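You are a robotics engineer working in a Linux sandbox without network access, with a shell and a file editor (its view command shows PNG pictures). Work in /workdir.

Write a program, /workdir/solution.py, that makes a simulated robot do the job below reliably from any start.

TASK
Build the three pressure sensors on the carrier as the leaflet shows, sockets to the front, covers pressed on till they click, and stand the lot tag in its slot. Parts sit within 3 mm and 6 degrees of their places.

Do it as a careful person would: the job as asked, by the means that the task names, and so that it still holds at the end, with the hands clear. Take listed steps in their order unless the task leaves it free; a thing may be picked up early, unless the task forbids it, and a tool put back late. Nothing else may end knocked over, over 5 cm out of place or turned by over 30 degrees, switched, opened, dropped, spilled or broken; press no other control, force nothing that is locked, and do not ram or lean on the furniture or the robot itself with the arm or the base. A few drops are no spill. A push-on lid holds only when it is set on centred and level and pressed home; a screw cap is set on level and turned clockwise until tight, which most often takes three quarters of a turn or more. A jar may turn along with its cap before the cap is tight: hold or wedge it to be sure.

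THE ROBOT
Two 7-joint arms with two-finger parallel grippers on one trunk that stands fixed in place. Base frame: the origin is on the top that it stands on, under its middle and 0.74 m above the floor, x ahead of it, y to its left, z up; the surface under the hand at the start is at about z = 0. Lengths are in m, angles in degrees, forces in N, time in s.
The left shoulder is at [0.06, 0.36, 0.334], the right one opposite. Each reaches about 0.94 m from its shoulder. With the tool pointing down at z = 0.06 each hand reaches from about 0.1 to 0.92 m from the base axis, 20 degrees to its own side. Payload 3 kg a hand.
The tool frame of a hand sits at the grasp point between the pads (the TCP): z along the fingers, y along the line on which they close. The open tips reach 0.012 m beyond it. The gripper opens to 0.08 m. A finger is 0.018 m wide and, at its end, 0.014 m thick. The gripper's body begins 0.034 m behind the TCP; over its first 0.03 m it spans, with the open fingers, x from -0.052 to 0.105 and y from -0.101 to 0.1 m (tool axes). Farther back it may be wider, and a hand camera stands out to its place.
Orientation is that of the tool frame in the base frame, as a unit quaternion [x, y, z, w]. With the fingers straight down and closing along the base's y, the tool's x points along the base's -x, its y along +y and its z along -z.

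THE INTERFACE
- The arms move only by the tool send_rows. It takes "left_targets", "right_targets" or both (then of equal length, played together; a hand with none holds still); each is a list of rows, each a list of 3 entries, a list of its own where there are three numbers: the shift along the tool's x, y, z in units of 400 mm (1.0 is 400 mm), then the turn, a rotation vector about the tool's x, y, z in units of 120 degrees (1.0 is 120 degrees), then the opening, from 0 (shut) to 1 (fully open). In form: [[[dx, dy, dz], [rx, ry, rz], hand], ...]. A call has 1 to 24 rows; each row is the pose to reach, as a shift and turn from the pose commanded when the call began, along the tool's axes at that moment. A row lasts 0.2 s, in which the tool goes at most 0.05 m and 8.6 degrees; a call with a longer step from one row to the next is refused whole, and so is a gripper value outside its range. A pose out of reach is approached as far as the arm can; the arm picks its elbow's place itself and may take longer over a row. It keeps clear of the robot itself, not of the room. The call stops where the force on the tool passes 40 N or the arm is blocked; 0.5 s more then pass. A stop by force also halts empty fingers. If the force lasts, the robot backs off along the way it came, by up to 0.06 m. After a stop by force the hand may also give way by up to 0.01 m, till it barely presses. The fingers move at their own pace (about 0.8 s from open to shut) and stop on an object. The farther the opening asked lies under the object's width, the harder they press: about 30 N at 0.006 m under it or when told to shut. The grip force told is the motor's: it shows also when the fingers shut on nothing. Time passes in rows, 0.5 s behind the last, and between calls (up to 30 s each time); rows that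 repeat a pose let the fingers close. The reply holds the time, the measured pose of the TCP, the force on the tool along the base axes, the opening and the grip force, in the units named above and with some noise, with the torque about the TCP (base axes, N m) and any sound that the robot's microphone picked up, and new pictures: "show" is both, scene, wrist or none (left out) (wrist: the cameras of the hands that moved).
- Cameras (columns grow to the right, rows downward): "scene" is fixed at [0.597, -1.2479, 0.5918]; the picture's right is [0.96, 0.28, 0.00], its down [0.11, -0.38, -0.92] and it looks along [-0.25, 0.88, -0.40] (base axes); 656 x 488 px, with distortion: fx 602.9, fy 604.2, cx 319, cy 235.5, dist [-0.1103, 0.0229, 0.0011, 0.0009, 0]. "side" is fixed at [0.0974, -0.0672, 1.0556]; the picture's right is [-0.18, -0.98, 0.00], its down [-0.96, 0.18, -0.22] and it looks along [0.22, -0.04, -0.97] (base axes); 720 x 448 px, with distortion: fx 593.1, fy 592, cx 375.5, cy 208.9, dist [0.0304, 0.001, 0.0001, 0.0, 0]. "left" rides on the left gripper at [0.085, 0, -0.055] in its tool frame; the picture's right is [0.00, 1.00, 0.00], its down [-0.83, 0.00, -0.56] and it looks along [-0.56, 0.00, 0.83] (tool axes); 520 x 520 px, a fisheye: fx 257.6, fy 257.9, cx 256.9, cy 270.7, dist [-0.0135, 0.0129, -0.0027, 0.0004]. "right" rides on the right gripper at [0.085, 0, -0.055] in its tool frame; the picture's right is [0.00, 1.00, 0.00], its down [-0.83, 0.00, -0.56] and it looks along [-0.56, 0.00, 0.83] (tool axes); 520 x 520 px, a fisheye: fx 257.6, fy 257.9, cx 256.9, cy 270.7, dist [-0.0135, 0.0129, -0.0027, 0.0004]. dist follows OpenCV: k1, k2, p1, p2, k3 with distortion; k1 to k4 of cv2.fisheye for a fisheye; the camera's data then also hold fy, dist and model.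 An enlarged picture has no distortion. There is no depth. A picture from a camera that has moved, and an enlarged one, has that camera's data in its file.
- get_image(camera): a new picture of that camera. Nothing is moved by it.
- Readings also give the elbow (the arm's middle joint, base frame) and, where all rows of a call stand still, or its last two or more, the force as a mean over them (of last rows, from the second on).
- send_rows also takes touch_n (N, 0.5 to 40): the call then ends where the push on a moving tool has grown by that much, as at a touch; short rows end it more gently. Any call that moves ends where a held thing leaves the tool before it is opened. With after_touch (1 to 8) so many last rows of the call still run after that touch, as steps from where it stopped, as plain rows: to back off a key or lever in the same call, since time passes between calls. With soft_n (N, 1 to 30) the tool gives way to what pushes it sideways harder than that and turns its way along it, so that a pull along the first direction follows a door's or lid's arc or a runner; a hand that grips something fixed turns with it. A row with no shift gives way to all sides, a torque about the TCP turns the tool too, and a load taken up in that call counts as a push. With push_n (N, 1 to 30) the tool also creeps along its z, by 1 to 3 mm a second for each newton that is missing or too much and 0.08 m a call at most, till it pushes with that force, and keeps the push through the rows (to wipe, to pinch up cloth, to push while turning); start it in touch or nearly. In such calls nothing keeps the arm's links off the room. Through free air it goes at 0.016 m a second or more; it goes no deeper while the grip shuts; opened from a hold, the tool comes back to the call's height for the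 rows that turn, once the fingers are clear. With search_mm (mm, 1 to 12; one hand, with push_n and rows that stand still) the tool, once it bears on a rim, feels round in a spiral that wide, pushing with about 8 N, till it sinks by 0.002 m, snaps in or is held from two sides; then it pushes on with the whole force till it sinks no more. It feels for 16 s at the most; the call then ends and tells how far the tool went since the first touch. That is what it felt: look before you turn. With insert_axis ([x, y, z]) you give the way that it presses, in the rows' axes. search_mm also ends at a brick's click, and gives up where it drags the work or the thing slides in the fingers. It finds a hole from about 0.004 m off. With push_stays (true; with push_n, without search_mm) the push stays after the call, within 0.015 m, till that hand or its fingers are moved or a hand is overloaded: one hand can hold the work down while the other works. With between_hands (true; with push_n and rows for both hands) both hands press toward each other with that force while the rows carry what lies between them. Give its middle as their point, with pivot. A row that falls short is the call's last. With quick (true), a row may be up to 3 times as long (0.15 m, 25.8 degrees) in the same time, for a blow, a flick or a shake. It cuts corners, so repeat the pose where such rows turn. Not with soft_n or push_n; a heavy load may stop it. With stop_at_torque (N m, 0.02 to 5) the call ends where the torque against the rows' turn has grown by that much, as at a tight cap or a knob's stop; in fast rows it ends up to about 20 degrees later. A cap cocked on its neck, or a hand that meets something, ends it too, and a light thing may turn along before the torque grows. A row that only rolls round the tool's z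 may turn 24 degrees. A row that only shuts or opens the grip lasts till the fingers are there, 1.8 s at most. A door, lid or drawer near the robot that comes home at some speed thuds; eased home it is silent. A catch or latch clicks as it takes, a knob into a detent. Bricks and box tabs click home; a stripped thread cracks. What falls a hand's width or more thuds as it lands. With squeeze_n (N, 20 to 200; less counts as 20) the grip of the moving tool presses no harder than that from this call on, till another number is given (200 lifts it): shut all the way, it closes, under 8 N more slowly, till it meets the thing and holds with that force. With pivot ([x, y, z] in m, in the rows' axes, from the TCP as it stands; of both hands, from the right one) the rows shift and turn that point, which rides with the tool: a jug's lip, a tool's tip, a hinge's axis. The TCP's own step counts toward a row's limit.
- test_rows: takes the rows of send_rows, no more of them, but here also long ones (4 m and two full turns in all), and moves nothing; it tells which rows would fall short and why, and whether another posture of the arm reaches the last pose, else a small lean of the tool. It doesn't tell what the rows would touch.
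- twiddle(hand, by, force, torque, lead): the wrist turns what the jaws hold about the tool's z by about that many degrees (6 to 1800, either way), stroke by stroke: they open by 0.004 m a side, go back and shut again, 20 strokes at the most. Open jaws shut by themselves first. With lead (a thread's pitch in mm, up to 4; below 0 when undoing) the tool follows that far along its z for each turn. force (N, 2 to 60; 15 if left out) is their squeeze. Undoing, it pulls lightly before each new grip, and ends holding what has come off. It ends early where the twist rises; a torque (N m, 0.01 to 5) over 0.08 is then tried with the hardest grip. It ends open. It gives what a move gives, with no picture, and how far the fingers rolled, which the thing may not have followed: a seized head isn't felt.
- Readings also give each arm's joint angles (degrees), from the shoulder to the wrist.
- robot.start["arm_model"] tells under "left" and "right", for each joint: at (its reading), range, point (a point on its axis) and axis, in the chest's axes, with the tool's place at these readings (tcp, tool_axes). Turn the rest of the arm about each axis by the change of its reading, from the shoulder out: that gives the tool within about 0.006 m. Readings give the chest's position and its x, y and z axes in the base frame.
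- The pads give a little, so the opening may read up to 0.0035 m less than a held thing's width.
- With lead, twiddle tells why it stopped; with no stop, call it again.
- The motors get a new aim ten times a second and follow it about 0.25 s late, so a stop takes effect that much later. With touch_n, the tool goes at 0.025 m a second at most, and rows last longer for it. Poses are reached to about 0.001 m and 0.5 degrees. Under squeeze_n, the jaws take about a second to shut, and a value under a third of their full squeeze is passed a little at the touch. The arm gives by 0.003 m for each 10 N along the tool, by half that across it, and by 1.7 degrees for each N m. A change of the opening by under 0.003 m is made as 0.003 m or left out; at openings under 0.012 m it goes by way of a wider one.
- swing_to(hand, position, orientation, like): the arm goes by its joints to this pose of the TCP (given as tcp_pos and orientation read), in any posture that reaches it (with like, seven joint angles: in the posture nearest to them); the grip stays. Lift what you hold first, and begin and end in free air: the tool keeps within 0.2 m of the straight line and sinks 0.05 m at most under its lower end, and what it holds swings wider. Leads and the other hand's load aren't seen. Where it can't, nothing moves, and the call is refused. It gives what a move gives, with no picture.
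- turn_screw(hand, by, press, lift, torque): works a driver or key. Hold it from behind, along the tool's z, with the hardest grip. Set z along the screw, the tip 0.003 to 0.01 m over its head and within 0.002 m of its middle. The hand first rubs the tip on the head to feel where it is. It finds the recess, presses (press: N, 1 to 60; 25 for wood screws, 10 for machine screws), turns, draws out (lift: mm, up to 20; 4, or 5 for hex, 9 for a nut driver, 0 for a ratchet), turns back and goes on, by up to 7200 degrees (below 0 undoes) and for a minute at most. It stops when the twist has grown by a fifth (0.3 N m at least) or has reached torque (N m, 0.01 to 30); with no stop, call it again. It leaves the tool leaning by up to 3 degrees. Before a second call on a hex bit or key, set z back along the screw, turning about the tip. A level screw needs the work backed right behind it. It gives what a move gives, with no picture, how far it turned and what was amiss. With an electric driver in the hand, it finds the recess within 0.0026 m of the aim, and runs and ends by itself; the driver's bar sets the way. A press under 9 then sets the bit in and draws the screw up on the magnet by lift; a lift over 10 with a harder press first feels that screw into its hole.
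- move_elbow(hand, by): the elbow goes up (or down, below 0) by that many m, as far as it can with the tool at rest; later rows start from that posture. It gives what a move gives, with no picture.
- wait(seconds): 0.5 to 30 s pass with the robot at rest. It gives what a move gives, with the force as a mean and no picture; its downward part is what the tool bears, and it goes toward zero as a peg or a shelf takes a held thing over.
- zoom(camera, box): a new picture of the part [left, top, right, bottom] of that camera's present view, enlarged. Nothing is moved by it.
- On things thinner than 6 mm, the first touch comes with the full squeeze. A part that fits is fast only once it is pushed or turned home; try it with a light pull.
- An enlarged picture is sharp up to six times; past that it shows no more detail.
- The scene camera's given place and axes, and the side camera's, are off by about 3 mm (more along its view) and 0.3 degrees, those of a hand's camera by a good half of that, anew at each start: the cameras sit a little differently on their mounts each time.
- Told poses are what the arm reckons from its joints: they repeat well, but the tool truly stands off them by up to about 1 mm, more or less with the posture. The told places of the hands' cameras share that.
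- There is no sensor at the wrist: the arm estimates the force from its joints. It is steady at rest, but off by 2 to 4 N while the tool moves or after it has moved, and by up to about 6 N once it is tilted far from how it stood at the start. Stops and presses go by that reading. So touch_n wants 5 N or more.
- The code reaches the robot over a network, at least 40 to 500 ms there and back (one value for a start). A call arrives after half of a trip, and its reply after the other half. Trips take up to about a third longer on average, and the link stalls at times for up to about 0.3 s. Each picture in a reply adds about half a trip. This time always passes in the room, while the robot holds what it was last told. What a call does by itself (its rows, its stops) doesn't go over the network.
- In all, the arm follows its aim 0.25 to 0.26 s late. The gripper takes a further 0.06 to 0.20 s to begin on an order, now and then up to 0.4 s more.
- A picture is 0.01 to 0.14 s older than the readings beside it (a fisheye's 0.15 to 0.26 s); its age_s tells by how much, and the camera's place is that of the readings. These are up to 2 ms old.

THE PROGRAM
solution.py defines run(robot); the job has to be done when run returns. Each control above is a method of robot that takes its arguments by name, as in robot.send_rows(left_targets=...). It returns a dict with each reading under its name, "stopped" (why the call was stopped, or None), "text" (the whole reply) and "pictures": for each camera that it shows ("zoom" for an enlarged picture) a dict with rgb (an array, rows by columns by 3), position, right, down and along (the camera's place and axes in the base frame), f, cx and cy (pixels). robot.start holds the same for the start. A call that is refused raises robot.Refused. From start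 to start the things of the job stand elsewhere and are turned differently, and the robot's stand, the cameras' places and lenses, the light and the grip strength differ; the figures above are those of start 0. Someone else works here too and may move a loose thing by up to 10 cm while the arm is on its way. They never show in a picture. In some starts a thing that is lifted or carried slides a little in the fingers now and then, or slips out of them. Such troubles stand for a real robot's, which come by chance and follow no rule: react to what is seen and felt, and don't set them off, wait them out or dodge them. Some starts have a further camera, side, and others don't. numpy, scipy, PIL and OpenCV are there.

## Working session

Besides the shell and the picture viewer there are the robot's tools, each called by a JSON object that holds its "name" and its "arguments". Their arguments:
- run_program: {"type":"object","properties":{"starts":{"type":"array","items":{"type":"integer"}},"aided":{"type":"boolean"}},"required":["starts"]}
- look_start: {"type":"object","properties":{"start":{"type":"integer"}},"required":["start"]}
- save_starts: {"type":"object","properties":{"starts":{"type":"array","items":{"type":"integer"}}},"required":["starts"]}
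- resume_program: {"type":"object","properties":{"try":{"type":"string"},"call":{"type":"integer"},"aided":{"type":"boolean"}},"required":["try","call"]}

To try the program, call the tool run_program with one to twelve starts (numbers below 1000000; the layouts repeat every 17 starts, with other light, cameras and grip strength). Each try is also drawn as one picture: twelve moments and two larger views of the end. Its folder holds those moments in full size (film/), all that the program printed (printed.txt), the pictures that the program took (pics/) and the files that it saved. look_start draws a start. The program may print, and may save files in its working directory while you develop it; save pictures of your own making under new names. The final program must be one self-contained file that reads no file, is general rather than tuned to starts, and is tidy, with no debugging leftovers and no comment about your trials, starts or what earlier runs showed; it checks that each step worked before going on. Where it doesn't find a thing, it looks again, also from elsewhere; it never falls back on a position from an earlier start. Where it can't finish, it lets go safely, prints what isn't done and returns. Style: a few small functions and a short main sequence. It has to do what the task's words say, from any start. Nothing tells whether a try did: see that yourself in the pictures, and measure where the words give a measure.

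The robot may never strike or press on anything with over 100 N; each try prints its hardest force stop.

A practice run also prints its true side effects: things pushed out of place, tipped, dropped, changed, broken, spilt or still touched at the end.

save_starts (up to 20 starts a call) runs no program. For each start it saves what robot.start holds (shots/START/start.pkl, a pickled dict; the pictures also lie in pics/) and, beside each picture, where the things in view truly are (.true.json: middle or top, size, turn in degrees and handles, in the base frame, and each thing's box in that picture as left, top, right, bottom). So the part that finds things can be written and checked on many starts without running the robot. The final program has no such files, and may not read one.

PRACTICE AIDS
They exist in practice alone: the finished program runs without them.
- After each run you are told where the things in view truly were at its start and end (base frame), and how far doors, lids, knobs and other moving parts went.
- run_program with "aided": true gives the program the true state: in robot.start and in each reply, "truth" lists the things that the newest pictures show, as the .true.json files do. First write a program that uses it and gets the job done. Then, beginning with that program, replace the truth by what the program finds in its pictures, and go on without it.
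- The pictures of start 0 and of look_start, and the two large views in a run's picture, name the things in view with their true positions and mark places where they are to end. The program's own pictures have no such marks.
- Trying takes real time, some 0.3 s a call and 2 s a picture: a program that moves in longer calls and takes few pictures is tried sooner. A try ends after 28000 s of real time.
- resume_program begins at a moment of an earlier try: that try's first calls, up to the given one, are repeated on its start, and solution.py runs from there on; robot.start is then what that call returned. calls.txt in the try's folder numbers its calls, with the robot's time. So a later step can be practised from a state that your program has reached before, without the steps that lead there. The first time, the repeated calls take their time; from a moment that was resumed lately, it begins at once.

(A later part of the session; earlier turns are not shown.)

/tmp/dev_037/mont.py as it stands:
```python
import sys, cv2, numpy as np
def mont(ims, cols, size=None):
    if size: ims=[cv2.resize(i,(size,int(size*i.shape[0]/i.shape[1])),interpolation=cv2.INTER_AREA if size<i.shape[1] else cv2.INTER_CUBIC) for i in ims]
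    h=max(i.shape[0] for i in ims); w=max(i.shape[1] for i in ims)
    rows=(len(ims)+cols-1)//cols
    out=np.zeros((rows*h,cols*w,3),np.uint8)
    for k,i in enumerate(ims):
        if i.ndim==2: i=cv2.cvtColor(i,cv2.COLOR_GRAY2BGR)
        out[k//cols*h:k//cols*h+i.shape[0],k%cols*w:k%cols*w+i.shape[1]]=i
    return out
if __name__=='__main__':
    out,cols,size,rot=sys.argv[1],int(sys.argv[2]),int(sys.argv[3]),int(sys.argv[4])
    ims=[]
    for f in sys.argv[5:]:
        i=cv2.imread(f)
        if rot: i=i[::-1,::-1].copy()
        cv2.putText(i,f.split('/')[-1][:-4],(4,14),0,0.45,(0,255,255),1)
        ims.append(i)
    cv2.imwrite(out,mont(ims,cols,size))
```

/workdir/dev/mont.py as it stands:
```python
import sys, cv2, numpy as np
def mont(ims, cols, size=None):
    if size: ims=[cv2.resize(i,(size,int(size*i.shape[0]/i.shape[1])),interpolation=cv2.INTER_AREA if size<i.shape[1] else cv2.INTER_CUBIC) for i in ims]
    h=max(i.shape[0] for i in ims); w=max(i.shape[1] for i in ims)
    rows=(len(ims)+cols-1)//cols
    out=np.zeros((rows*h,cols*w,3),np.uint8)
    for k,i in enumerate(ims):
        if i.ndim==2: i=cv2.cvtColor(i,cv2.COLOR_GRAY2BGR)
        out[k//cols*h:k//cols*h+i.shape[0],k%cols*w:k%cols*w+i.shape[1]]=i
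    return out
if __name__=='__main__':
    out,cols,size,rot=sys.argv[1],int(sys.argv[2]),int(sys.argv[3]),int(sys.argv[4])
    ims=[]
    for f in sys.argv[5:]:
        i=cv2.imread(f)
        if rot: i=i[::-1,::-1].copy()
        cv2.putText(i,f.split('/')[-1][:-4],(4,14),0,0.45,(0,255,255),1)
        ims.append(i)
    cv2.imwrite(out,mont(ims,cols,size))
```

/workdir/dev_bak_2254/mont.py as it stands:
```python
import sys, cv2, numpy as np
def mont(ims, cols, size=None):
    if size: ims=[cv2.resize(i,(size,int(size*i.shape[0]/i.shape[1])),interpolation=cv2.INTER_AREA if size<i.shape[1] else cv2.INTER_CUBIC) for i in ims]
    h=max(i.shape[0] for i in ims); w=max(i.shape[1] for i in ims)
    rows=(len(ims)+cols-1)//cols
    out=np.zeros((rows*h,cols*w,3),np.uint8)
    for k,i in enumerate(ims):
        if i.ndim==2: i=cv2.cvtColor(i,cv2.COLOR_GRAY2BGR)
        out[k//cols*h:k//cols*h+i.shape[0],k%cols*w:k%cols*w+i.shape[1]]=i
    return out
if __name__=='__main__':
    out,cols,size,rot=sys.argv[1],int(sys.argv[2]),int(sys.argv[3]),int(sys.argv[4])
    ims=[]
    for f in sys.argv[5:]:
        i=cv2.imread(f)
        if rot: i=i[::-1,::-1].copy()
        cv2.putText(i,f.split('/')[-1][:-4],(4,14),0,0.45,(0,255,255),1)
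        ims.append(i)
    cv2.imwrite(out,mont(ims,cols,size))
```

View /workdir/v/a.png

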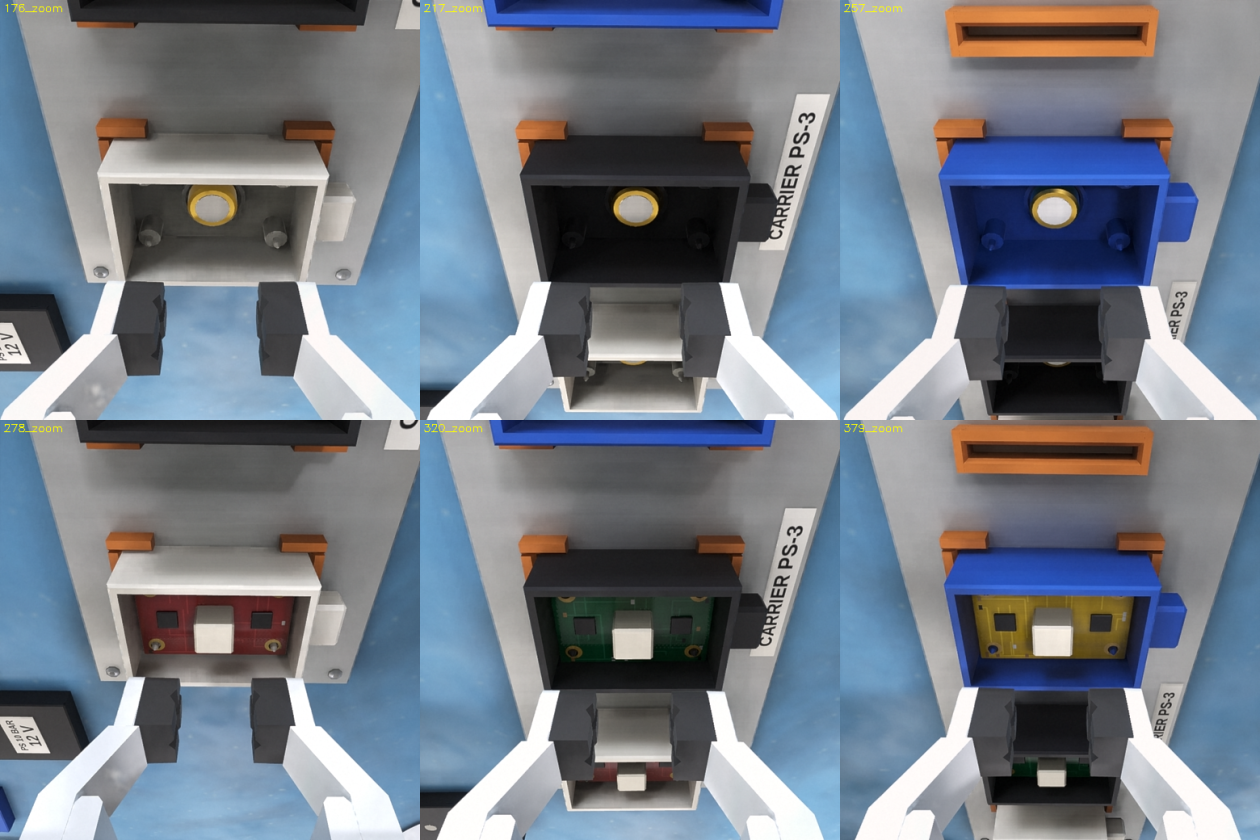

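{"name": "run_program", "arguments": {"starts": [81,82,83,84,85,86,87,88,89,90,91,92]}}

```text
start 81: the program ran to its end; ended at 748 s after 489 calls; force stops 0; side effects: none; picture: runs/058_start81/film.png
truly, at the start (base frame, m): lot tag middle [0.356, -0.266, 0.027], turned -63.0 degrees; white sensor housing middle [0.208, 0.364, 0.014], turned -102.0 degrees; pressure cell middle [0.192, -0.27, 0.01], turned -63.0 degrees; red sensor board middle [0.329, -0.362, 0.02], turned -63.0 degrees; black sensor housing middle [0.293, 0.457, 0.014], turned -105.0 degrees; pressure cell middle [0.223, -0.332, 0.01], turned -63.0 degrees; green sensor board middle [0.263, -0.23, 0.02], turned -63.0 degrees; blue sensor housing middle [0.238, 0.278, 0.014], turned -97.0 degrees; pressure cell middle [0.254, -0.395, 0.01], turned -63.0 degrees; yellow sensor board middle [0.296, -0.296, 0.02], turned -63.0 degrees; white sensor cover middle [0.449, 0.472, 0.005], turned -71.0 degrees; black sensor cover middle [0.502, 0.204, 0.005], turned -91.0 degrees; blue sensor cover middle [0.488, 0.309, 0.005], turned -65.0 degrees; leaflet middle [0.587, -0.051, 0.133], turned -89.0 degrees; sensor parts holder middle [0.275, -0.306, 0.008], turned -63.0 degrees
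truly, at the end (base frame, m): lot tag middle [0.285, -0.104, 0.029], turned 0.0 degrees; white sensor housing middle [0.278, 0.135, 0.022], turned -90.0 degrees; pressure cell middle [0.285, 0.135, 0.016], turned -71.0 degrees; red sensor board middle [0.285, 0.135, 0.028], turned -90.0 degrees; black sensor housing middle [0.278, 0.045, 0.022], turned -90.0 degrees; pressure cell middle [0.285, 0.044, 0.016], turned -60.0 degrees; green sensor board middle [0.285, 0.045, 0.028], turned -90.0 degrees; blue sensor housing middle [0.278, -0.045, 0.022], turned -90.0 degrees; pressure cell middle [0.285, -0.045, 0.016], turned -59.0 degrees; yellow sensor board middle [0.285, -0.044, 0.028], turned -90.0 degrees; white sensor cover middle [0.285, 0.135, 0.034], turned -90.0 degrees; black sensor cover middle [0.285, 0.045, 0.034], turned -90.0 degrees; blue sensor cover middle [0.285, -0.045, 0.034], turned -90.0 degrees; sensor parts holder middle [0.275, -0.306, 0.008], turned -63.0 degrees
blue housing: it is not where it was seen

start 82: the program ran to its end; ended at 678 s after 405 calls; force stops 0; side effects: none; picture: runs/058_start82/film.png
truly, at the start (base frame, m): lot tag middle [0.472, -0.266, 0.027], turned -94.0 degrees; white sensor housing middle [0.195, 0.412, 0.014], turned -84.0 degrees; pressure cell middle [0.329, -0.186, 0.01], turned -94.0 degrees; red sensor board middle [0.4, -0.336, 0.02], turned -94.0 degrees; black sensor housing middle [0.142, 0.489, 0.014], turned -81.0 degrees; pressure cell middle [0.324, -0.256, 0.01], turned -94.0 degrees; green sensor board middle [0.41, -0.188, 0.02], turned -94.0 degrees; blue sensor housing middle [0.26, 0.341, 0.014], turned -87.0 degrees; pressure cell middle [0.319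, -0.326, 0.01], turned -94.0 degrees; yellow sensor board middle [0.405, -0.262, 0.02], turned -94.0 degrees; white sensor cover middle [0.515, 0.44, 0.005], turned -87.0 degrees; black sensor cover middle [0.438, 0.297, 0.005], turned -94.0 degrees; blue sensor cover middle [0.361, 0.46, 0.005], turned -62.0 degrees; leaflet middle [0.623, 0.113, 0.133], turned -95.0 degrees; sensor parts holder middle [0.382, -0.26, 0.008], turned -94.0 degrees
truly, at the end (base frame, m): lot tag middle [0.285, -0.054, 0.029], turned 0.0 degrees; white sensor housing middle [0.278, 0.185, 0.022], turned -90.0 degrees; pressure cell middle [0.285, 0.186, 0.016], turned -96.0 degrees; red sensor board middle [0.285, 0.186, 0.028], turned -90.0 degrees; black sensor housing middle [0.278, 0.095, 0.022], turned -90.0 degrees; pressure cell middle [0.285, 0.095, 0.016], turned -96.0 degrees; green sensor board middle [0.285, 0.094, 0.028], turned -90.0 degrees; blue sensor housing middle [0.278, 0.005, 0.022], turned -90.0 degrees; pressure cell middle [0.285, 0.005, 0.016], turned -105.0 degrees; yellow sensor board middle [0.285, 0.006, 0.028], turned -90.0 degrees; white sensor cover middle [0.285, 0.185, 0.034], turned -90.0 degrees; black sensor cover middle [0.285, 0.095, 0.034], turned -90.0 degrees; blue sensor cover middle [0.285, 0.005, 0.034], turned -90.0 degrees; sensor parts holder middle [0.382, -0.26, 0.008], turned -94.0 degrees
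black housing: it is not where it was seen

start 83: the program ran to its end; ended at 631 s after 419 calls; force stops 0; side effects: none; picture: runs/058_start83/film.png
truly, at the start (base frame, m): lot tag middle [0.42, -0.3, 0.027], turned -121.0 degrees; white sensor housing middle [0.238, 0.407, 0.014], turned -110.0 degrees; pressure cell middle [0.33, -0.164, 0.01], turned -121.0 degrees; red sensor board middle [0.325, -0.329, 0.02], turned -121.0 degrees; black sensor housing middle [0.262, 0.499, 0.014], turned -112.0 degrees; pressure cell middle [0.294, -0.224, 0.01], turned -121.0 degrees; green sensor board middle [0.401, -0.202, 0.02], turned -121.0 degrees; blue sensor housing middle [0.246, 0.295, 0.014], turned -98.0 degrees; pressure cell middle [0.258, -0.284, 0.01], turned -121.0 degrees; yellow sensor board middle [0.363, -0.266, 0.02], turned -121.0 degrees; white sensor cover middle [0.402, 0.529, 0.005], turned -98.0 degrees; black sensor cover middle [0.412, 0.24, 0.005], turned -78.0 degrees; blue sensor cover middle [0.433, 0.377, 0.005], turned -78.0 degrees; leaflet middle [0.593, 0.157, 0.133], turned -91.0 degrees; sensor parts holder middle [0.343, -0.254, 0.008], turned -121.0 degrees
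truly, at the end (base frame, m): lot tag middle [0.285, -0.054, 0.029], turned 1.0 degrees; white sensor housing middle [0.278, 0.184, 0.022], turned -90.0 degrees; pressure cell middle [0.284, 0.184, 0.016], turned -106.0 degrees; red sensor board middle [0.285, 0.185, 0.028], turned -90.0 degrees; black sensor housing middle [0.278, 0.094, 0.022], turned -90.0 degrees; pressure cell middle [0.284, 0.095, 0.016], turned -120.0 degrees; green sensor board middle [0.285, 0.094, 0.028], turned -90.0 degrees; blue sensor housing middle [0.278, 0.005, 0.022], turned -90.0 degrees; pressure cell middle [0.286, 0.005, 0.016], turned -134.0 degrees; yellow sensor board middle [0.286, 0.004, 0.028], turned -90.0 degrees; white sensor cover middle [0.285, 0.184, 0.034], turned -90.0 degrees; black sensor cover middle [0.285, 0.094, 0.034], turned -90.0 degrees; blue sensor cover middle [0.285, 0.005, 0.034], turned -90.0 degrees; sensor parts holder middle [0.343, -0.254, 0.008], turned -121.0 degrees
white cover: it is not where it was seen

start 84: the program ran to its end; ended at 902 s after 491 calls; force stops 0; side effects: none; picture: runs/058_start84/film.png
truly, at the start (base frame, m): lot tag middle [0.426, -0.438, 0.027], turned -74.0 degrees; white sensor housing middle [0.155, 0.225, 0.014], turned -89.0 degrees; pressure cell middle [0.265, -0.411, 0.01], turned -74.0 degrees; red sensor board middle [0.382, -0.528, 0.02], turned -74.0 degrees; black sensor housing middle [0.239, 0.315, 0.014], turned -128.0 degrees; pressure cell middle [0.284, -0.479, 0.01], turned -74.0 degrees; green sensor board middle [0.342, -0.385, 0.02], turned -74.0 degrees; blue sensor housing middle [0.246, 0.125, 0.014], turned -118.0 degrees; pressure cell middle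 [0.303, -0.546, 0.01], turned -74.0 degrees; yellow sensor board middle [0.362, -0.457, 0.02], turned -74.0 degrees; white sensor cover middle [0.365, 0.309, 0.005], turned -96.0 degrees; black sensor cover middle [0.397, 0.057, 0.005], turned -125.0 degrees; blue sensor cover middle [0.373, 0.172, 0.005], turned -78.0 degrees; leaflet middle [0.607, -0.008, 0.133], turned -81.0 degrees; sensor parts holder middle [0.34, -0.463, 0.008], turned -74.0 degrees
truly, at the end (base frame, m): lot tag middle [0.285, -0.254, 0.029], turned 0.0 degrees; white sensor housing middle [0.278, -0.015, 0.022], turned -90.0 degrees; pressure cell middle [0.285, -0.015, 0.016], turned -95.0 degrees; red sensor board middle [0.285, -0.015, 0.028], turned -90.0 degrees; black sensor housing middle [0.278, -0.105, 0.022], turned -90.0 degrees; pressure cell middle [0.285, -0.105, 0.016], turned -78.0 degrees; green sensor board middle [0.285, -0.106, 0.028], turned -90.0 degrees; blue sensor housing middle [0.278, -0.195, 0.022], turned -90.0 degrees; pressure cell middle [0.285, -0.196, 0.016], turned -66.0 degrees; yellow sensor board middle [0.285, -0.196, 0.028], turned -90.0 degrees; white sensor cover middle [0.285, -0.015, 0.034], turned -90.0 degrees; black sensor cover middle [0.285, -0.105, 0.034], turned -90.0 degrees; blue sensor cover middle [0.285, -0.195, 0.034], turned -90.0 degrees; sensor parts holder middle [0.339, -0.463, 0.008], turned -74.0 degrees
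white housing: it slipped out of the fingers
cell of the blue housing: it is not where it was seen
red board: it slipped out of the fingers

start 85: the program ran to its end; ended at 642 s after 405 calls; force stops 0; side effects: none; picture: runs/058_start85/film.png
truly, at the start (base frame, m): lot tag middle [0.478, -0.402, 0.027], turned -89.0 degrees; white sensor housing middle [0.271, 0.202, 0.014], turned -97.0 degrees; pressure cell middle [0.329, -0.336, 0.01], turned -89.0 degrees; red sensor board middle [0.413, -0.478, 0.02], turned -89.0 degrees; black sensor housing middle [0.161, 0.237, 0.014], turned -118.0 degrees; pressure cell middle [0.33, -0.406, 0.01], turned -89.0 degrees; green sensor board middle [0.409, -0.33, 0.02], turned -89.0 degrees; blue sensor housing middle [0.149, 0.034, 0.014], turned -105.0 degrees; pressure cell middle [0.332, -0.476, 0.01], turned -89.0 degrees; yellow sensor board middle [0.411, -0.404, 0.02], turned -89.0 degrees; white sensor cover middle [0.404, 0.28, 0.005], turned -90.0 degrees; black sensor cover middle [0.306, 0.088, 0.005], turned -89.0 degrees; blue sensor cover middle [0.388, 0.182, 0.005], turned -92.0 degrees; sensor parts holder middle [0.388, -0.404, 0.008], turned -89.0 degrees; leaflet middle [0.638, -0.168, 0.133], turned -89.0 degrees
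truly, at the end (base frame, m): lot tag middle [0.285, -0.254, 0.029], turned 1.0 degrees; white sensor housing middle [0.278, -0.015, 0.022], turned -90.0 degrees; pressure cell middle [0.286, -0.015, 0.016], turned -90.0 degrees; red sensor board middle [0.285, -0.015, 0.028], turned -90.0 degrees; black sensor housing middle [0.278, -0.105, 0.022], turned -90.0 degrees; pressure cell middle [0.286, -0.105, 0.016], turned -90.0 degrees; green sensor board middle [0.285, -0.105, 0.028], turned -90.0 degrees; blue sensor housing middle [0.278, -0.195, 0.022], turned -90.0 degrees; pressure cell middle [0.285, -0.195, 0.016], turned -90.0 degrees; yellow sensor board middle [0.286, -0.195, 0.028], turned -90.0 degrees; white sensor cover middle [0.285, -0.015, 0.034], turned -90.0 degrees; black sensor cover middle [0.285, -0.105, 0.034], turned -90.0 degrees; blue sensor cover middle [0.285, -0.195, 0.034], turned -90.0 degrees; sensor parts holder middle [0.388, -0.405, 0.008], turned -89.0 degrees
blue housing: it slipped out of the fingers
green board: it slipped out of the fingers

start 86: the program ran to its end; ended at 595 s after 401 calls; force stops 0; side effects: none; picture: runs/058_start86/film.png
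truly, at the start (base frame, m): lot tag middle [0.42, -0.268, 0.027], turned -87.0 degrees; white sensor housing middle [0.271, 0.34, 0.014], turned -99.0 degrees; pressure cell middle [0.268, -0.207, 0.01], turned -87.0 degrees; red sensor board middle [0.357, -0.346, 0.02], turned -87.0 degrees; black sensor housing middle [0.209, 0.456, 0.014], turned -56.0 degrees; pressure cell middle [0.272, -0.277, 0.01], turned -87.0 degrees; green sensor board middle [0.348, -0.198, 0.02], turned -87.0 degrees; blue sensor housing middle [0.193, 0.242, 0.014], turned -70.0 degrees; pressure cell middle [0.276, -0.347, 0.01], turned -87.0 degrees; yellow sensor board middle [0.353, -0.272, 0.02], turned -87.0 degrees; white sensor cover middle [0.446, 0.443, 0.005], turned -71.0 degrees; black sensor cover middle [0.375, 0.249, 0.005], turned -57.0 degrees; blue sensor cover middle [0.384, 0.35, 0.005], turned -87.0 degrees; leaflet middle [0.571, 0.156, 0.133], turned -94.0 degrees; sensor parts holder middle [0.33, -0.274, 0.008], turned -87.0 degrees
truly, at the end (base frame, m): lot tag middle [0.285, -0.104, 0.029], turned 0.0 degrees; white sensor housing middle [0.278, 0.135, 0.022], turned -90.0 degrees; pressure cell middle [0.285, 0.135, 0.016], turned -101.0 degrees; red sensor board middle [0.285, 0.135, 0.028], turned -90.0 degrees; black sensor housing middle [0.278, 0.045, 0.022], turned -90.0 degrees; pressure cell middle [0.285, 0.045, 0.016], turned -100.0 degrees; green sensor board middle [0.285, 0.044, 0.028], turned -90.0 degrees; blue sensor housing middle [0.278, -0.044, 0.022], turned -90.0 degrees; pressure cell middle [0.284, -0.045, 0.016], turned -79.0 degrees; yellow sensor board middle [0.284, -0.044, 0.028], turned -90.0 degrees; white sensor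 cover middle [0.285, 0.135, 0.034], turned -90.0 degrees; black sensor cover middle [0.285, 0.045, 0.034], turned -90.0 degrees; blue sensor cover middle [0.285, -0.044, 0.034], turned -90.0 degrees; sensor parts holder middle [0.33, -0.274, 0.008], turned -87.0 degrees

start 87: the program ran to its end; ended at 708 s after 472 calls; force stops 0; side effects: none; picture: runs/058_start87/film.png
truly, at the start (base frame, m): lot tag middle [0.341, -0.326, 0.027], turned -89.0 degrees; white sensor housing middle [0.211, 0.295, 0.014], turned -100.0 degrees; pressure cell middle [0.192, -0.258, 0.01], turned -89.0 degrees; red sensor board middle [0.275, -0.401, 0.02], turned -89.0 degrees; black sensor housing middle [0.212, 0.382, 0.014], turned -115.0 degrees; pressure cell middle [0.193, -0.328, 0.01], turned -89.0 degrees; green sensor board middle [0.273, -0.253, 0.02], turned -89.0 degrees; blue sensor housing middle [0.201, 0.206, 0.014], turned -116.0 degrees; pressure cell middle [0.194, -0.398, 0.01], turned -89.0 degrees; yellow sensor board middle [0.274, -0.327, 0.02], turned -89.0 degrees; white sensor cover middle [0.516, 0.383, 0.005], turned -94.0 degrees; black sensor cover middle [0.407, 0.154, 0.005], turned -82.0 degrees; blue sensor cover middle [0.4, 0.257, 0.005], turned -115.0 degrees; leaflet middle [0.588, 0.029, 0.133], turned -88.0 degrees; sensor parts holder middle [0.251, -0.327, 0.008], turned -89.0 degrees
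truly, at the end (base frame, m): lot tag middle [0.285, -0.154, 0.029], turned 0.0 degrees; white sensor housing middle [0.278, 0.085, 0.022], turned -90.0 degrees; pressure cell middle [0.285, 0.085, 0.016], turned -156.0 degrees; red sensor board middle [0.285, 0.085, 0.028], turned -90.0 degrees; black sensor housing middle [0.278, -0.005, 0.022], turned -90.0 degrees; pressure cell middle [0.284, -0.004, 0.016], turned -145.0 degrees; green sensor board middle [0.284, -0.005, 0.028], turned -90.0 degrees; blue sensor housing middle [0.278, -0.095, 0.022], turned -90.0 degrees; pressure cell middle [0.285, -0.095, 0.016], turned -60.0 degrees; yellow sensor board middle [0.285, -0.095, 0.028], turned -90.0 degrees; white sensor cover middle [0.285, 0.085, 0.034], turned -90.0 degrees; black sensor cover middle [0.285, -0.005, 0.034], turned -90.0 degrees; blue sensor cover middle [0.285, -0.095, 0.034], turned -90.0 degrees; sensor parts holder middle [0.251, -0.327, 0.008], turned -89.0 degrees
blue cover: it is not where it was seen

start 88: the program ran to its end; ended at 623 s after 434 calls; force stops 0; side effects: none; picture: runs/058_start88/film.png
truly, at the start (base frame, m): lot tag middle [0.386, -0.313, 0.027], turned -72.0 degrees; white sensor housing middle [0.173, 0.252, 0.014], turned -90.0 degrees; pressure cell middle [0.223, -0.293, 0.01], turned -72.0 degrees; red sensor board middle [0.345, -0.404, 0.02], turned -72.0 degrees; black sensor housing middle [0.26, 0.402, 0.014], turned -115.0 degrees; pressure cell middle [0.245, -0.36, 0.01], turned -72.0 degrees; green sensor board middle [0.299, -0.264, 0.02], turned -72.0 degrees; blue sensor housing middle [0.297, 0.223, 0.014], turned -81.0 degrees; pressure cell middle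 [0.267, -0.426, 0.01], turned -72.0 degrees; yellow sensor board middle [0.322, -0.334, 0.02], turned -72.0 degrees; white sensor cover middle [0.468, 0.39, 0.005], turned -93.0 degrees; black sensor cover middle [0.403, 0.184, 0.005], turned -90.0 degrees; blue sensor cover middle [0.483, 0.287, 0.005], turned -98.0 degrees; leaflet middle [0.558, 0.002, 0.133], turned -90.0 degrees; sensor parts holder middle [0.3, -0.341, 0.008], turned -72.0 degrees
truly, at the end (base frame, m): lot tag middle [0.285, -0.154, 0.029], turned 0.0 degrees; white sensor housing middle [0.278, 0.085, 0.022], turned -90.0 degrees; pressure cell middle [0.285, 0.085, 0.016], turned -71.0 degrees; red sensor board middle [0.285, 0.085, 0.028], turned -89.0 degrees; black sensor housing middle [0.278, -0.005, 0.022], turned -90.0 degrees; pressure cell middle [0.285, -0.005, 0.016], turned -60.0 degrees; green sensor board middle [0.285, -0.004, 0.028], turned -90.0 degrees; blue sensor housing middle [0.278, -0.095, 0.022], turned -90.0 degrees; pressure cell middle [0.285, -0.096, 0.016], turned -77.0 degrees; yellow sensor board middle [0.285, -0.096, 0.028], turned -90.0 degrees; white sensor cover middle [0.285, 0.085, 0.034], turned -90.0 degrees; black sensor cover middle [0.285, -0.005, 0.034], turned -90.0 degrees; blue sensor cover middle [0.285, -0.095, 0.034], turned -90.0 degrees; sensor parts holder middle [0.3, -0.341, 0.008], turned -72.0 degrees

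start 89: the program ran to its end; ended at 819 s after 559 calls; force stops 0; side effects: none; picture: runs/058_start89/film.png
truly, at the start (base frame, m): lot tag middle [0.344, -0.337, 0.027], turned -86.0 degrees; white sensor housing middle [0.173, 0.226, 0.014], turned -94.0 degrees; pressure cell middle [0.192, -0.277, 0.01], turned -86.0 degrees; red sensor board middle [0.282, -0.415, 0.02], turned -86.0 degrees; black sensor housing middle [0.256, 0.395, 0.014], turned -124.0 degrees; pressure cell middle [0.197, -0.347, 0.01], turned -86.0 degrees; green sensor board middle [0.272, -0.267, 0.02], turned -86.0 degrees; blue sensor housing middle [0.139, 0.119, 0.014], turned -60.0 degrees; pressure cell middle [0.201, -0.416, 0.01], turned -86.0 degrees; yellow sensor board middle [0.277, -0.341, 0.02], turned -86.0 degrees; white sensor cover middle [0.509, 0.303, 0.005], turned -70.0 degrees; black sensor cover middle [0.419, 0.163, 0.005], turned -61.0 degrees; blue sensor cover middle [0.402, 0.327, 0.005], turned -58.0 degrees; leaflet middle [0.629, -0.037, 0.133], turned -93.0 degrees; sensor parts holder middle [0.254, -0.343, 0.008], turned -86.0 degrees
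truly, at the end (base frame, m): lot tag middle [0.285, -0.154, 0.029], turned 0.0 degrees; white sensor housing middle [0.278, 0.085, 0.022], turned -90.0 degrees; pressure cell middle [0.286, 0.085, 0.016], turned -154.0 degrees; red sensor board middle [0.286, 0.085, 0.028], turned -90.0 degrees; black sensor housing middle [0.278, -0.005, 0.022], turned -90.0 degrees; pressure cell middle [0.285, -0.004, 0.016], turned -131.0 degrees; green sensor board middle [0.284, -0.004, 0.028], turned -90.0 degrees; blue sensor housing middle [0.278, -0.095, 0.022], turned -90.0 degrees; yellow sensor board middle [0.285, -0.094, 0.028], turned -90.0 degrees; white sensor cover middle [0.285, 0.085, 0.034], turned -90.0 degrees; black sensor cover middle [0.285, -0.005, 0.034], turned -90.0 degrees; blue sensor cover middle [0.285, -0.095, 0.034], turned -90.0 degrees; sensor parts holder middle [0.254, -0.344, 0.008], turned -86.0 degrees
black housing: it slipped out of the fingers
white housing: it slipped out of the fingers
green board: it slipped out of the fingers
blue cover: it slipped out of the fingers
lot tag: it slipped out of the fingers
lot tag: it slipped out of the fingers

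start 90: the program ran to its end; ended at 715 s after 413 calls; force stops 0; side effects: none; picture: runs/058_start90/film.png
truly, at the start (base frame, m): lot tag middle [0.443, -0.402, 0.027], turned -70.0 degrees; white sensor housing middle [0.161, 0.21, 0.014], turned -103.0 degrees; pressure cell middle [0.28, -0.386, 0.01], turned -70.0 degrees; red sensor board middle [0.405, -0.494, 0.02], turned -70.0 degrees; black sensor housing middle [0.282, 0.274, 0.014], turned -127.0 degrees; pressure cell middle [0.304, -0.451, 0.01], turned -70.0 degrees; green sensor board middle [0.355, -0.354, 0.02], turned -70.0 degrees; blue sensor housing middle [0.152, 0.001, 0.014], turned -76.0 degrees; pressure cell middle [0.328, -0.517, 0.01], turned -70.0 degrees; yellow sensor board middle [0.38, -0.424, 0.02], turned -70.0 degrees; white sensor cover middle [0.496, 0.228, 0.005], turned -77.0 degrees; black sensor cover middle [0.324, 0.109, 0.005], turned -83.0 degrees; blue sensor cover middle [0.384, 0.185, 0.005], turned -89.0 degrees; leaflet middle [0.642, -0.091, 0.133], turned -89.0 degrees; sensor parts holder middle [0.359, -0.432, 0.008], turned -70.0 degrees
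truly, at the end (base frame, m): lot tag middle [0.285, -0.253, 0.029], turned 0.0 degrees; white sensor housing middle [0.278, -0.014, 0.022], turned -90.0 degrees; pressure cell middle [0.285, -0.014, 0.016], turned -96.0 degrees; red sensor board middle [0.285, -0.015, 0.028], turned -90.0 degrees; black sensor housing middle [0.278, -0.105, 0.022], turned -90.0 degrees; pressure cell middle [0.284, -0.105, 0.016], turned -60.0 degrees; green sensor board middle [0.284, -0.105, 0.028], turned -90.0 degrees; blue sensor housing middle [0.278, -0.194, 0.022], turned -90.0 degrees; pressure cell middle [0.285, -0.194, 0.016], turned -72.0 degrees; yellow sensor board middle [0.285, -0.194, 0.028], turned -90.0 degrees; white sensor cover middle [0.285, -0.014, 0.034], turned -90.0 degrees; black sensor cover middle [0.285, -0.105, 0.034], turned -90.0 degrees; blue sensor cover middle [0.285, -0.194, 0.034], turned -90.0 degrees; sensor parts holder middle [0.358, -0.432, 0.008], turned -70.0 degrees
blue housing: it is not where it was seen
white housing: it is not in its seat

start 91: the program ran to its end; ended at 719 s after 446 calls; force stops 0; side effects: none; picture: runs/058_start91/film.png
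truly, at the start (base frame, m): lot tag middle [0.347, -0.393, 0.027], turned -104.0 degrees; white sensor housing middle [0.25, 0.311, 0.014], turned -77.0 degrees; pressure cell middle [0.219, -0.29, 0.01], turned -104.0 degrees; red sensor board middle [0.264, -0.449, 0.02], turned -104.0 degrees; black sensor housing middle [0.206, 0.42, 0.014], turned -88.0 degrees; pressure cell middle [0.203, -0.358, 0.01], turned -104.0 degrees; green sensor board middle [0.299, -0.305, 0.02], turned -104.0 degrees; blue sensor housing middle [0.243, 0.207, 0.014], turned -101.0 degrees; pressure cell middle [0.186, -0.426, 0.01], turned -104.0 degrees; yellow sensor board middle [0.282, -0.377, 0.02], turned -104.0 degrees; white sensor cover middle [0.369, 0.439, 0.005], turned -105.0 degrees; black sensor cover middle [0.411, 0.168, 0.005], turned -116.0 degrees; blue sensor cover middle [0.479, 0.306, 0.005], turned -80.0 degrees; leaflet middle [0.574, -0.119, 0.133], turned -93.0 degrees; sensor parts holder middle [0.259, -0.371, 0.008], turned -104.0 degrees
truly, at the end (base frame, m): lot tag middle [0.285, -0.154, 0.029], turned 0.0 degrees; white sensor housing middle [0.278, 0.086, 0.022], turned -90.0 degrees; pressure cell middle [0.285, 0.086, 0.016], turned -55.0 degrees; red sensor board middle [0.286, 0.086, 0.028], turned -90.0 degrees; black sensor housing middle [0.278, -0.005, 0.022], turned -90.0 degrees; pressure cell middle [0.285, -0.005, 0.016], turned -120.0 degrees; green sensor board middle [0.285, -0.006, 0.028], turned -90.0 degrees; blue sensor housing middle [0.278, -0.095, 0.022], turned -90.0 degrees; yellow sensor board middle [0.285, -0.095, 0.028], turned -90.0 degrees; white sensor cover middle [0.285, 0.086, 0.034], turned -90.0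 degrees; black sensor cover middle [0.285, -0.005, 0.034], turned -90.0 degrees; blue sensor cover middle [0.285, -0.095, 0.034], turned -90.0 degrees; sensor parts holder middle [0.259, -0.372, 0.008], turned -104.0 degrees

start 92: the program ran to its end; ended at 902 s after 451 calls; force stops 0; side effects: none; picture: runs/058_start92/film.png
truly, at the start (base frame, m): lot tag middle [0.388, -0.307, 0.027], turned -112.0 degrees; white sensor housing middle [0.19, 0.405, 0.014], turned -102.0 degrees; pressure cell middle [0.276, -0.188, 0.01], turned -112.0 degrees; red sensor board middle [0.299, -0.351, 0.02], turned -112.0 degrees; black sensor housing middle [0.184, 0.53, 0.014], turned -81.0 degrees; pressure cell middle [0.251, -0.253, 0.01], turned -112.0 degrees; green sensor board middle [0.353, -0.214, 0.02], turned -112.0 degrees; blue sensor housing middle [0.276, 0.301, 0.014], turned -71.0 degrees; pressure cell middle [0.225, -0.318, 0.01], turned -112.0 degrees; yellow sensor board middle [0.326, -0.282, 0.02], turned -112.0 degrees; white sensor cover middle [0.322, 0.527, 0.005], turned -67.0 degrees; black sensor cover middle [0.38, 0.311, 0.005], turned -91.0 degrees; blue sensor cover middle [0.32, 0.434, 0.005], turned -96.0 degrees; leaflet middle [0.583, 0.201, 0.133], turned -94.0 degrees; sensor parts holder middle [0.305, -0.274, 0.008], turned -112.0 degrees
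truly, at the end (base frame, m): lot tag middle [0.285, -0.054, 0.029], turned 0.0 degrees; white sensor housing middle [0.278, 0.186, 0.022], turned -90.0 degrees; pressure cell middle [0.285, 0.185, 0.016], turned -108.0 degrees; red sensor board middle [0.285, 0.186, 0.028], turned -90.0 degrees; black sensor housing middle [0.278, 0.095, 0.022], turned -90.0 degrees; pressure cell middle [0.285, 0.095, 0.016], turned -116.0 degrees; green sensor board middle [0.285, 0.095, 0.028], turned -90.0 degrees; blue sensor housing middle [0.278, 0.005, 0.022], turned -90.0 degrees; pressure cell middle [0.284, 0.004, 0.016], turned -135.0 degrees; yellow sensor board middle [0.285, 0.004, 0.028], turned -90.0 degrees; white sensor cover middle [0.285, 0.186, 0.034], turned -90.0 degrees; black sensor cover middle [0.285, 0.095, 0.034], turned -90.0 degrees; blue sensor cover middle [0.285, 0.005, 0.034], turned -90.0 degrees; sensor parts holder middle [0.304, -0.274, 0.008], turned -112.0 degrees; leaflet middle [0.583, 0.201, 0.133], turned -94.0 degrees
black housing: it slipped out of the fingers
yellow board: it slipped out of the fingers
```

```bash
cd /workdir; rm -f v/a.png v/b.png; python3 dev/mont.py v/a.png 8 200 0 $(ls runs/058_start89/pics/*_zoom.png); python3 dev/mont.py v/b.png 8 200 0 $(ls runs/058_start91/pics/*_zoom.png); cat runs/05[78]_start*/printed.txt | sed 's/.*: //' | sort | uniq -c; grep -l slipped runs/05[78]_start*/printed.txt | wc -l; cmp solution.py dev/old/final_057.py && cmp solution.py runs/058_start92/solution.py && echo same; grep -n "#" solution.py | grep -v "# -----" | cut -c1-150
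```

```text
      1 it is not in its seat
     10 it is not where it was seen
     14 it slipped out of the fingers
6
same
210:PAINTS = {  # ranges of hue, saturation and value, in the light in which the table is TABLE_BLUE
381:LANE = 395  # with its wrist at this x, a hand can turn and travel sideways, clear of its own arm and of the leaflet
382:ROOMY, CRAMPED = 330, 268  # how far from its foot an arm likes to have its wrist, and how far it must
383:HIGH = 330  # above everything on the table
419:        self.part = self.load = self.span = None  # what it holds, its pose in the tool's frame, its width there
536:    painted: float = 1  # the least share of it that shows its paint
537:    crisp: float = 1  # the least share of its outline that shows when it is in its seat
538:    width: float = 0  # between the fingers, as it is set in
539:    entry: float = 0  # how high above its seat it may first touch something
540:    grips: tuple = ()  # those with which it can be set in, the best first
541:    places: tuple = ()  # in the holder
542:    turns: tuple = (0,)  # those about z that leave it the same
543:    shade: float = 1  # how bright it looks, for its paint
553:    seat: np.ndarray = None  # in the host's frame
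554:    pose: np.ndarray = None  # where it was last seen
556:    proof: float = 0.55  # how like it the picture from close by has to look
557:    tried: tuple = ()  # the tool's poses at which it was gripped
558:    found: tuple = ()  # where searches have put it
638:SURE = 0.42  # an outline that fits better than this is taken for the thing
983:    tool: np.ndarray  # in the part's frame, as the part lies
984:    load: np.ndarray  # the part in the tool's frame, once the fingers have shut
986:    direct: bool  # whether the part can be set in with it
```

View /workdir/v/a.png

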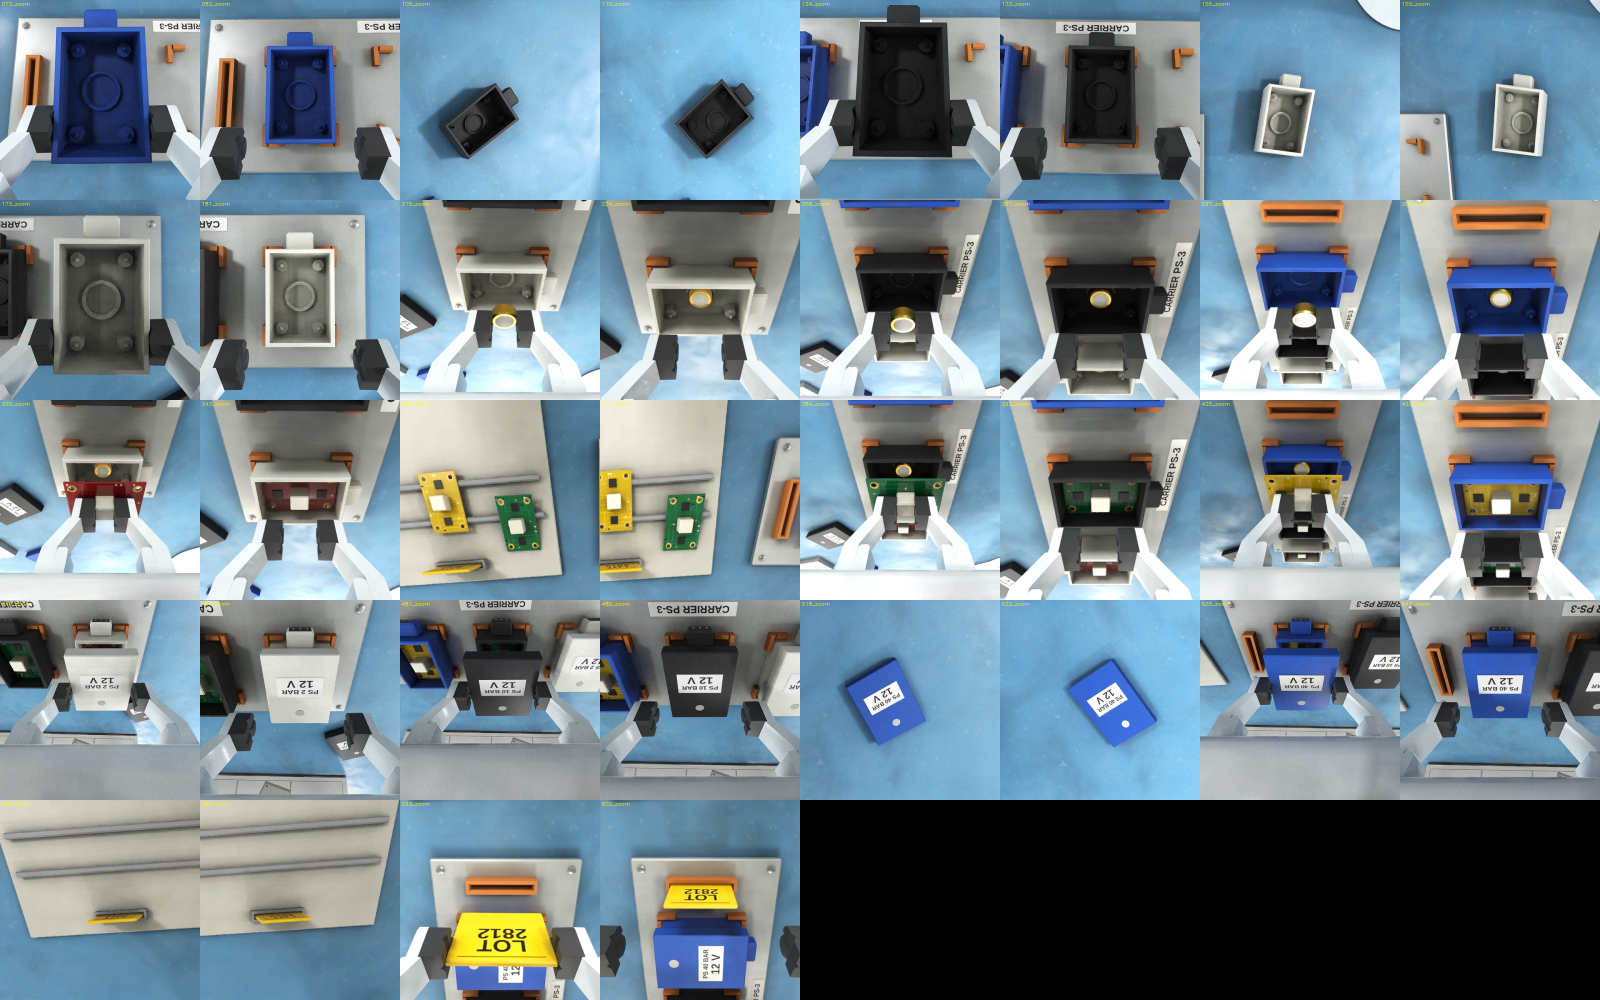

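View /workdir/v/b.png

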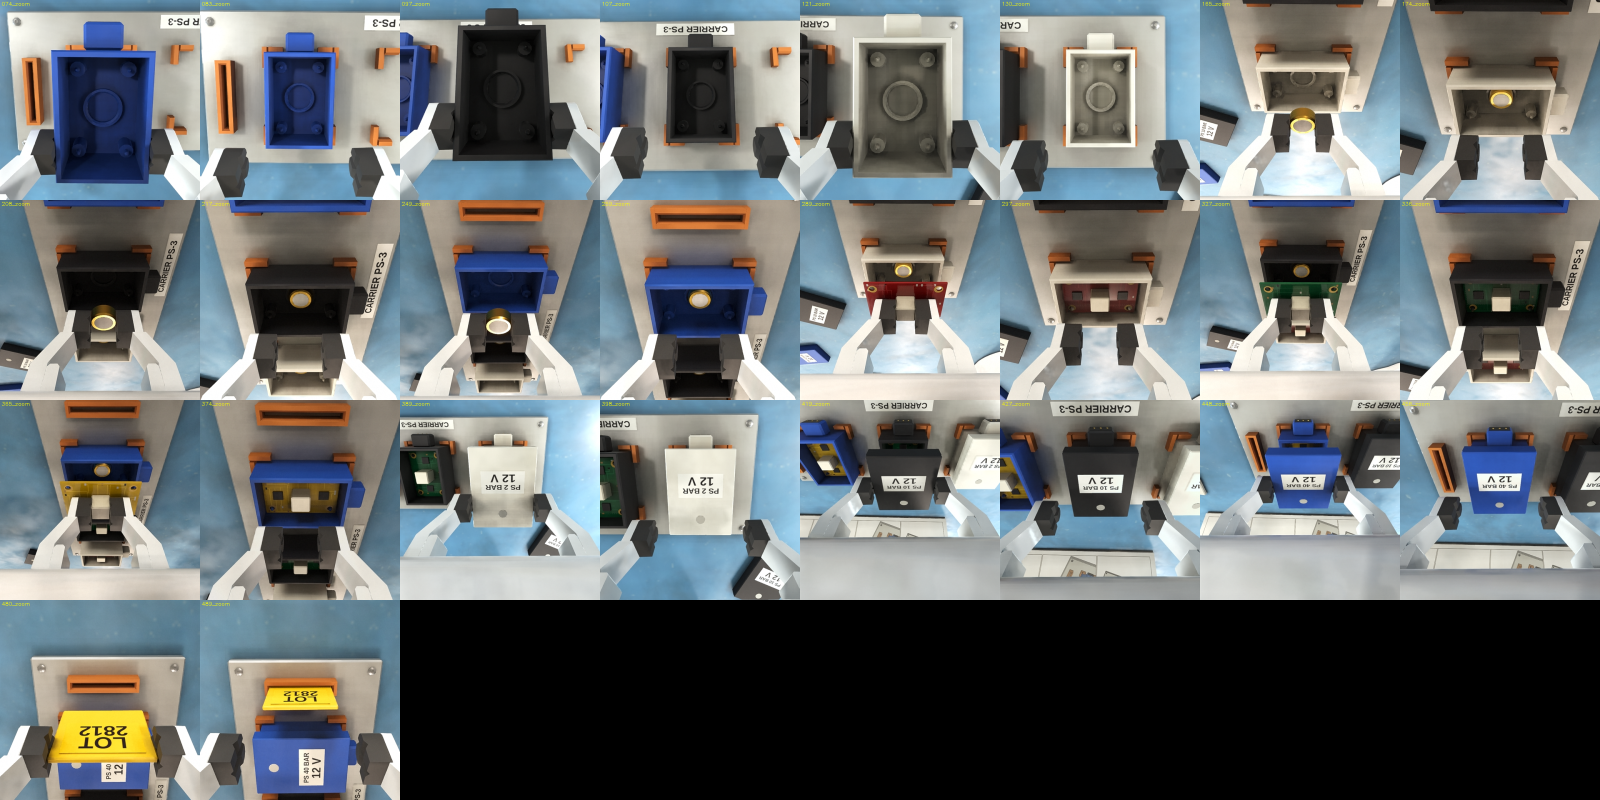

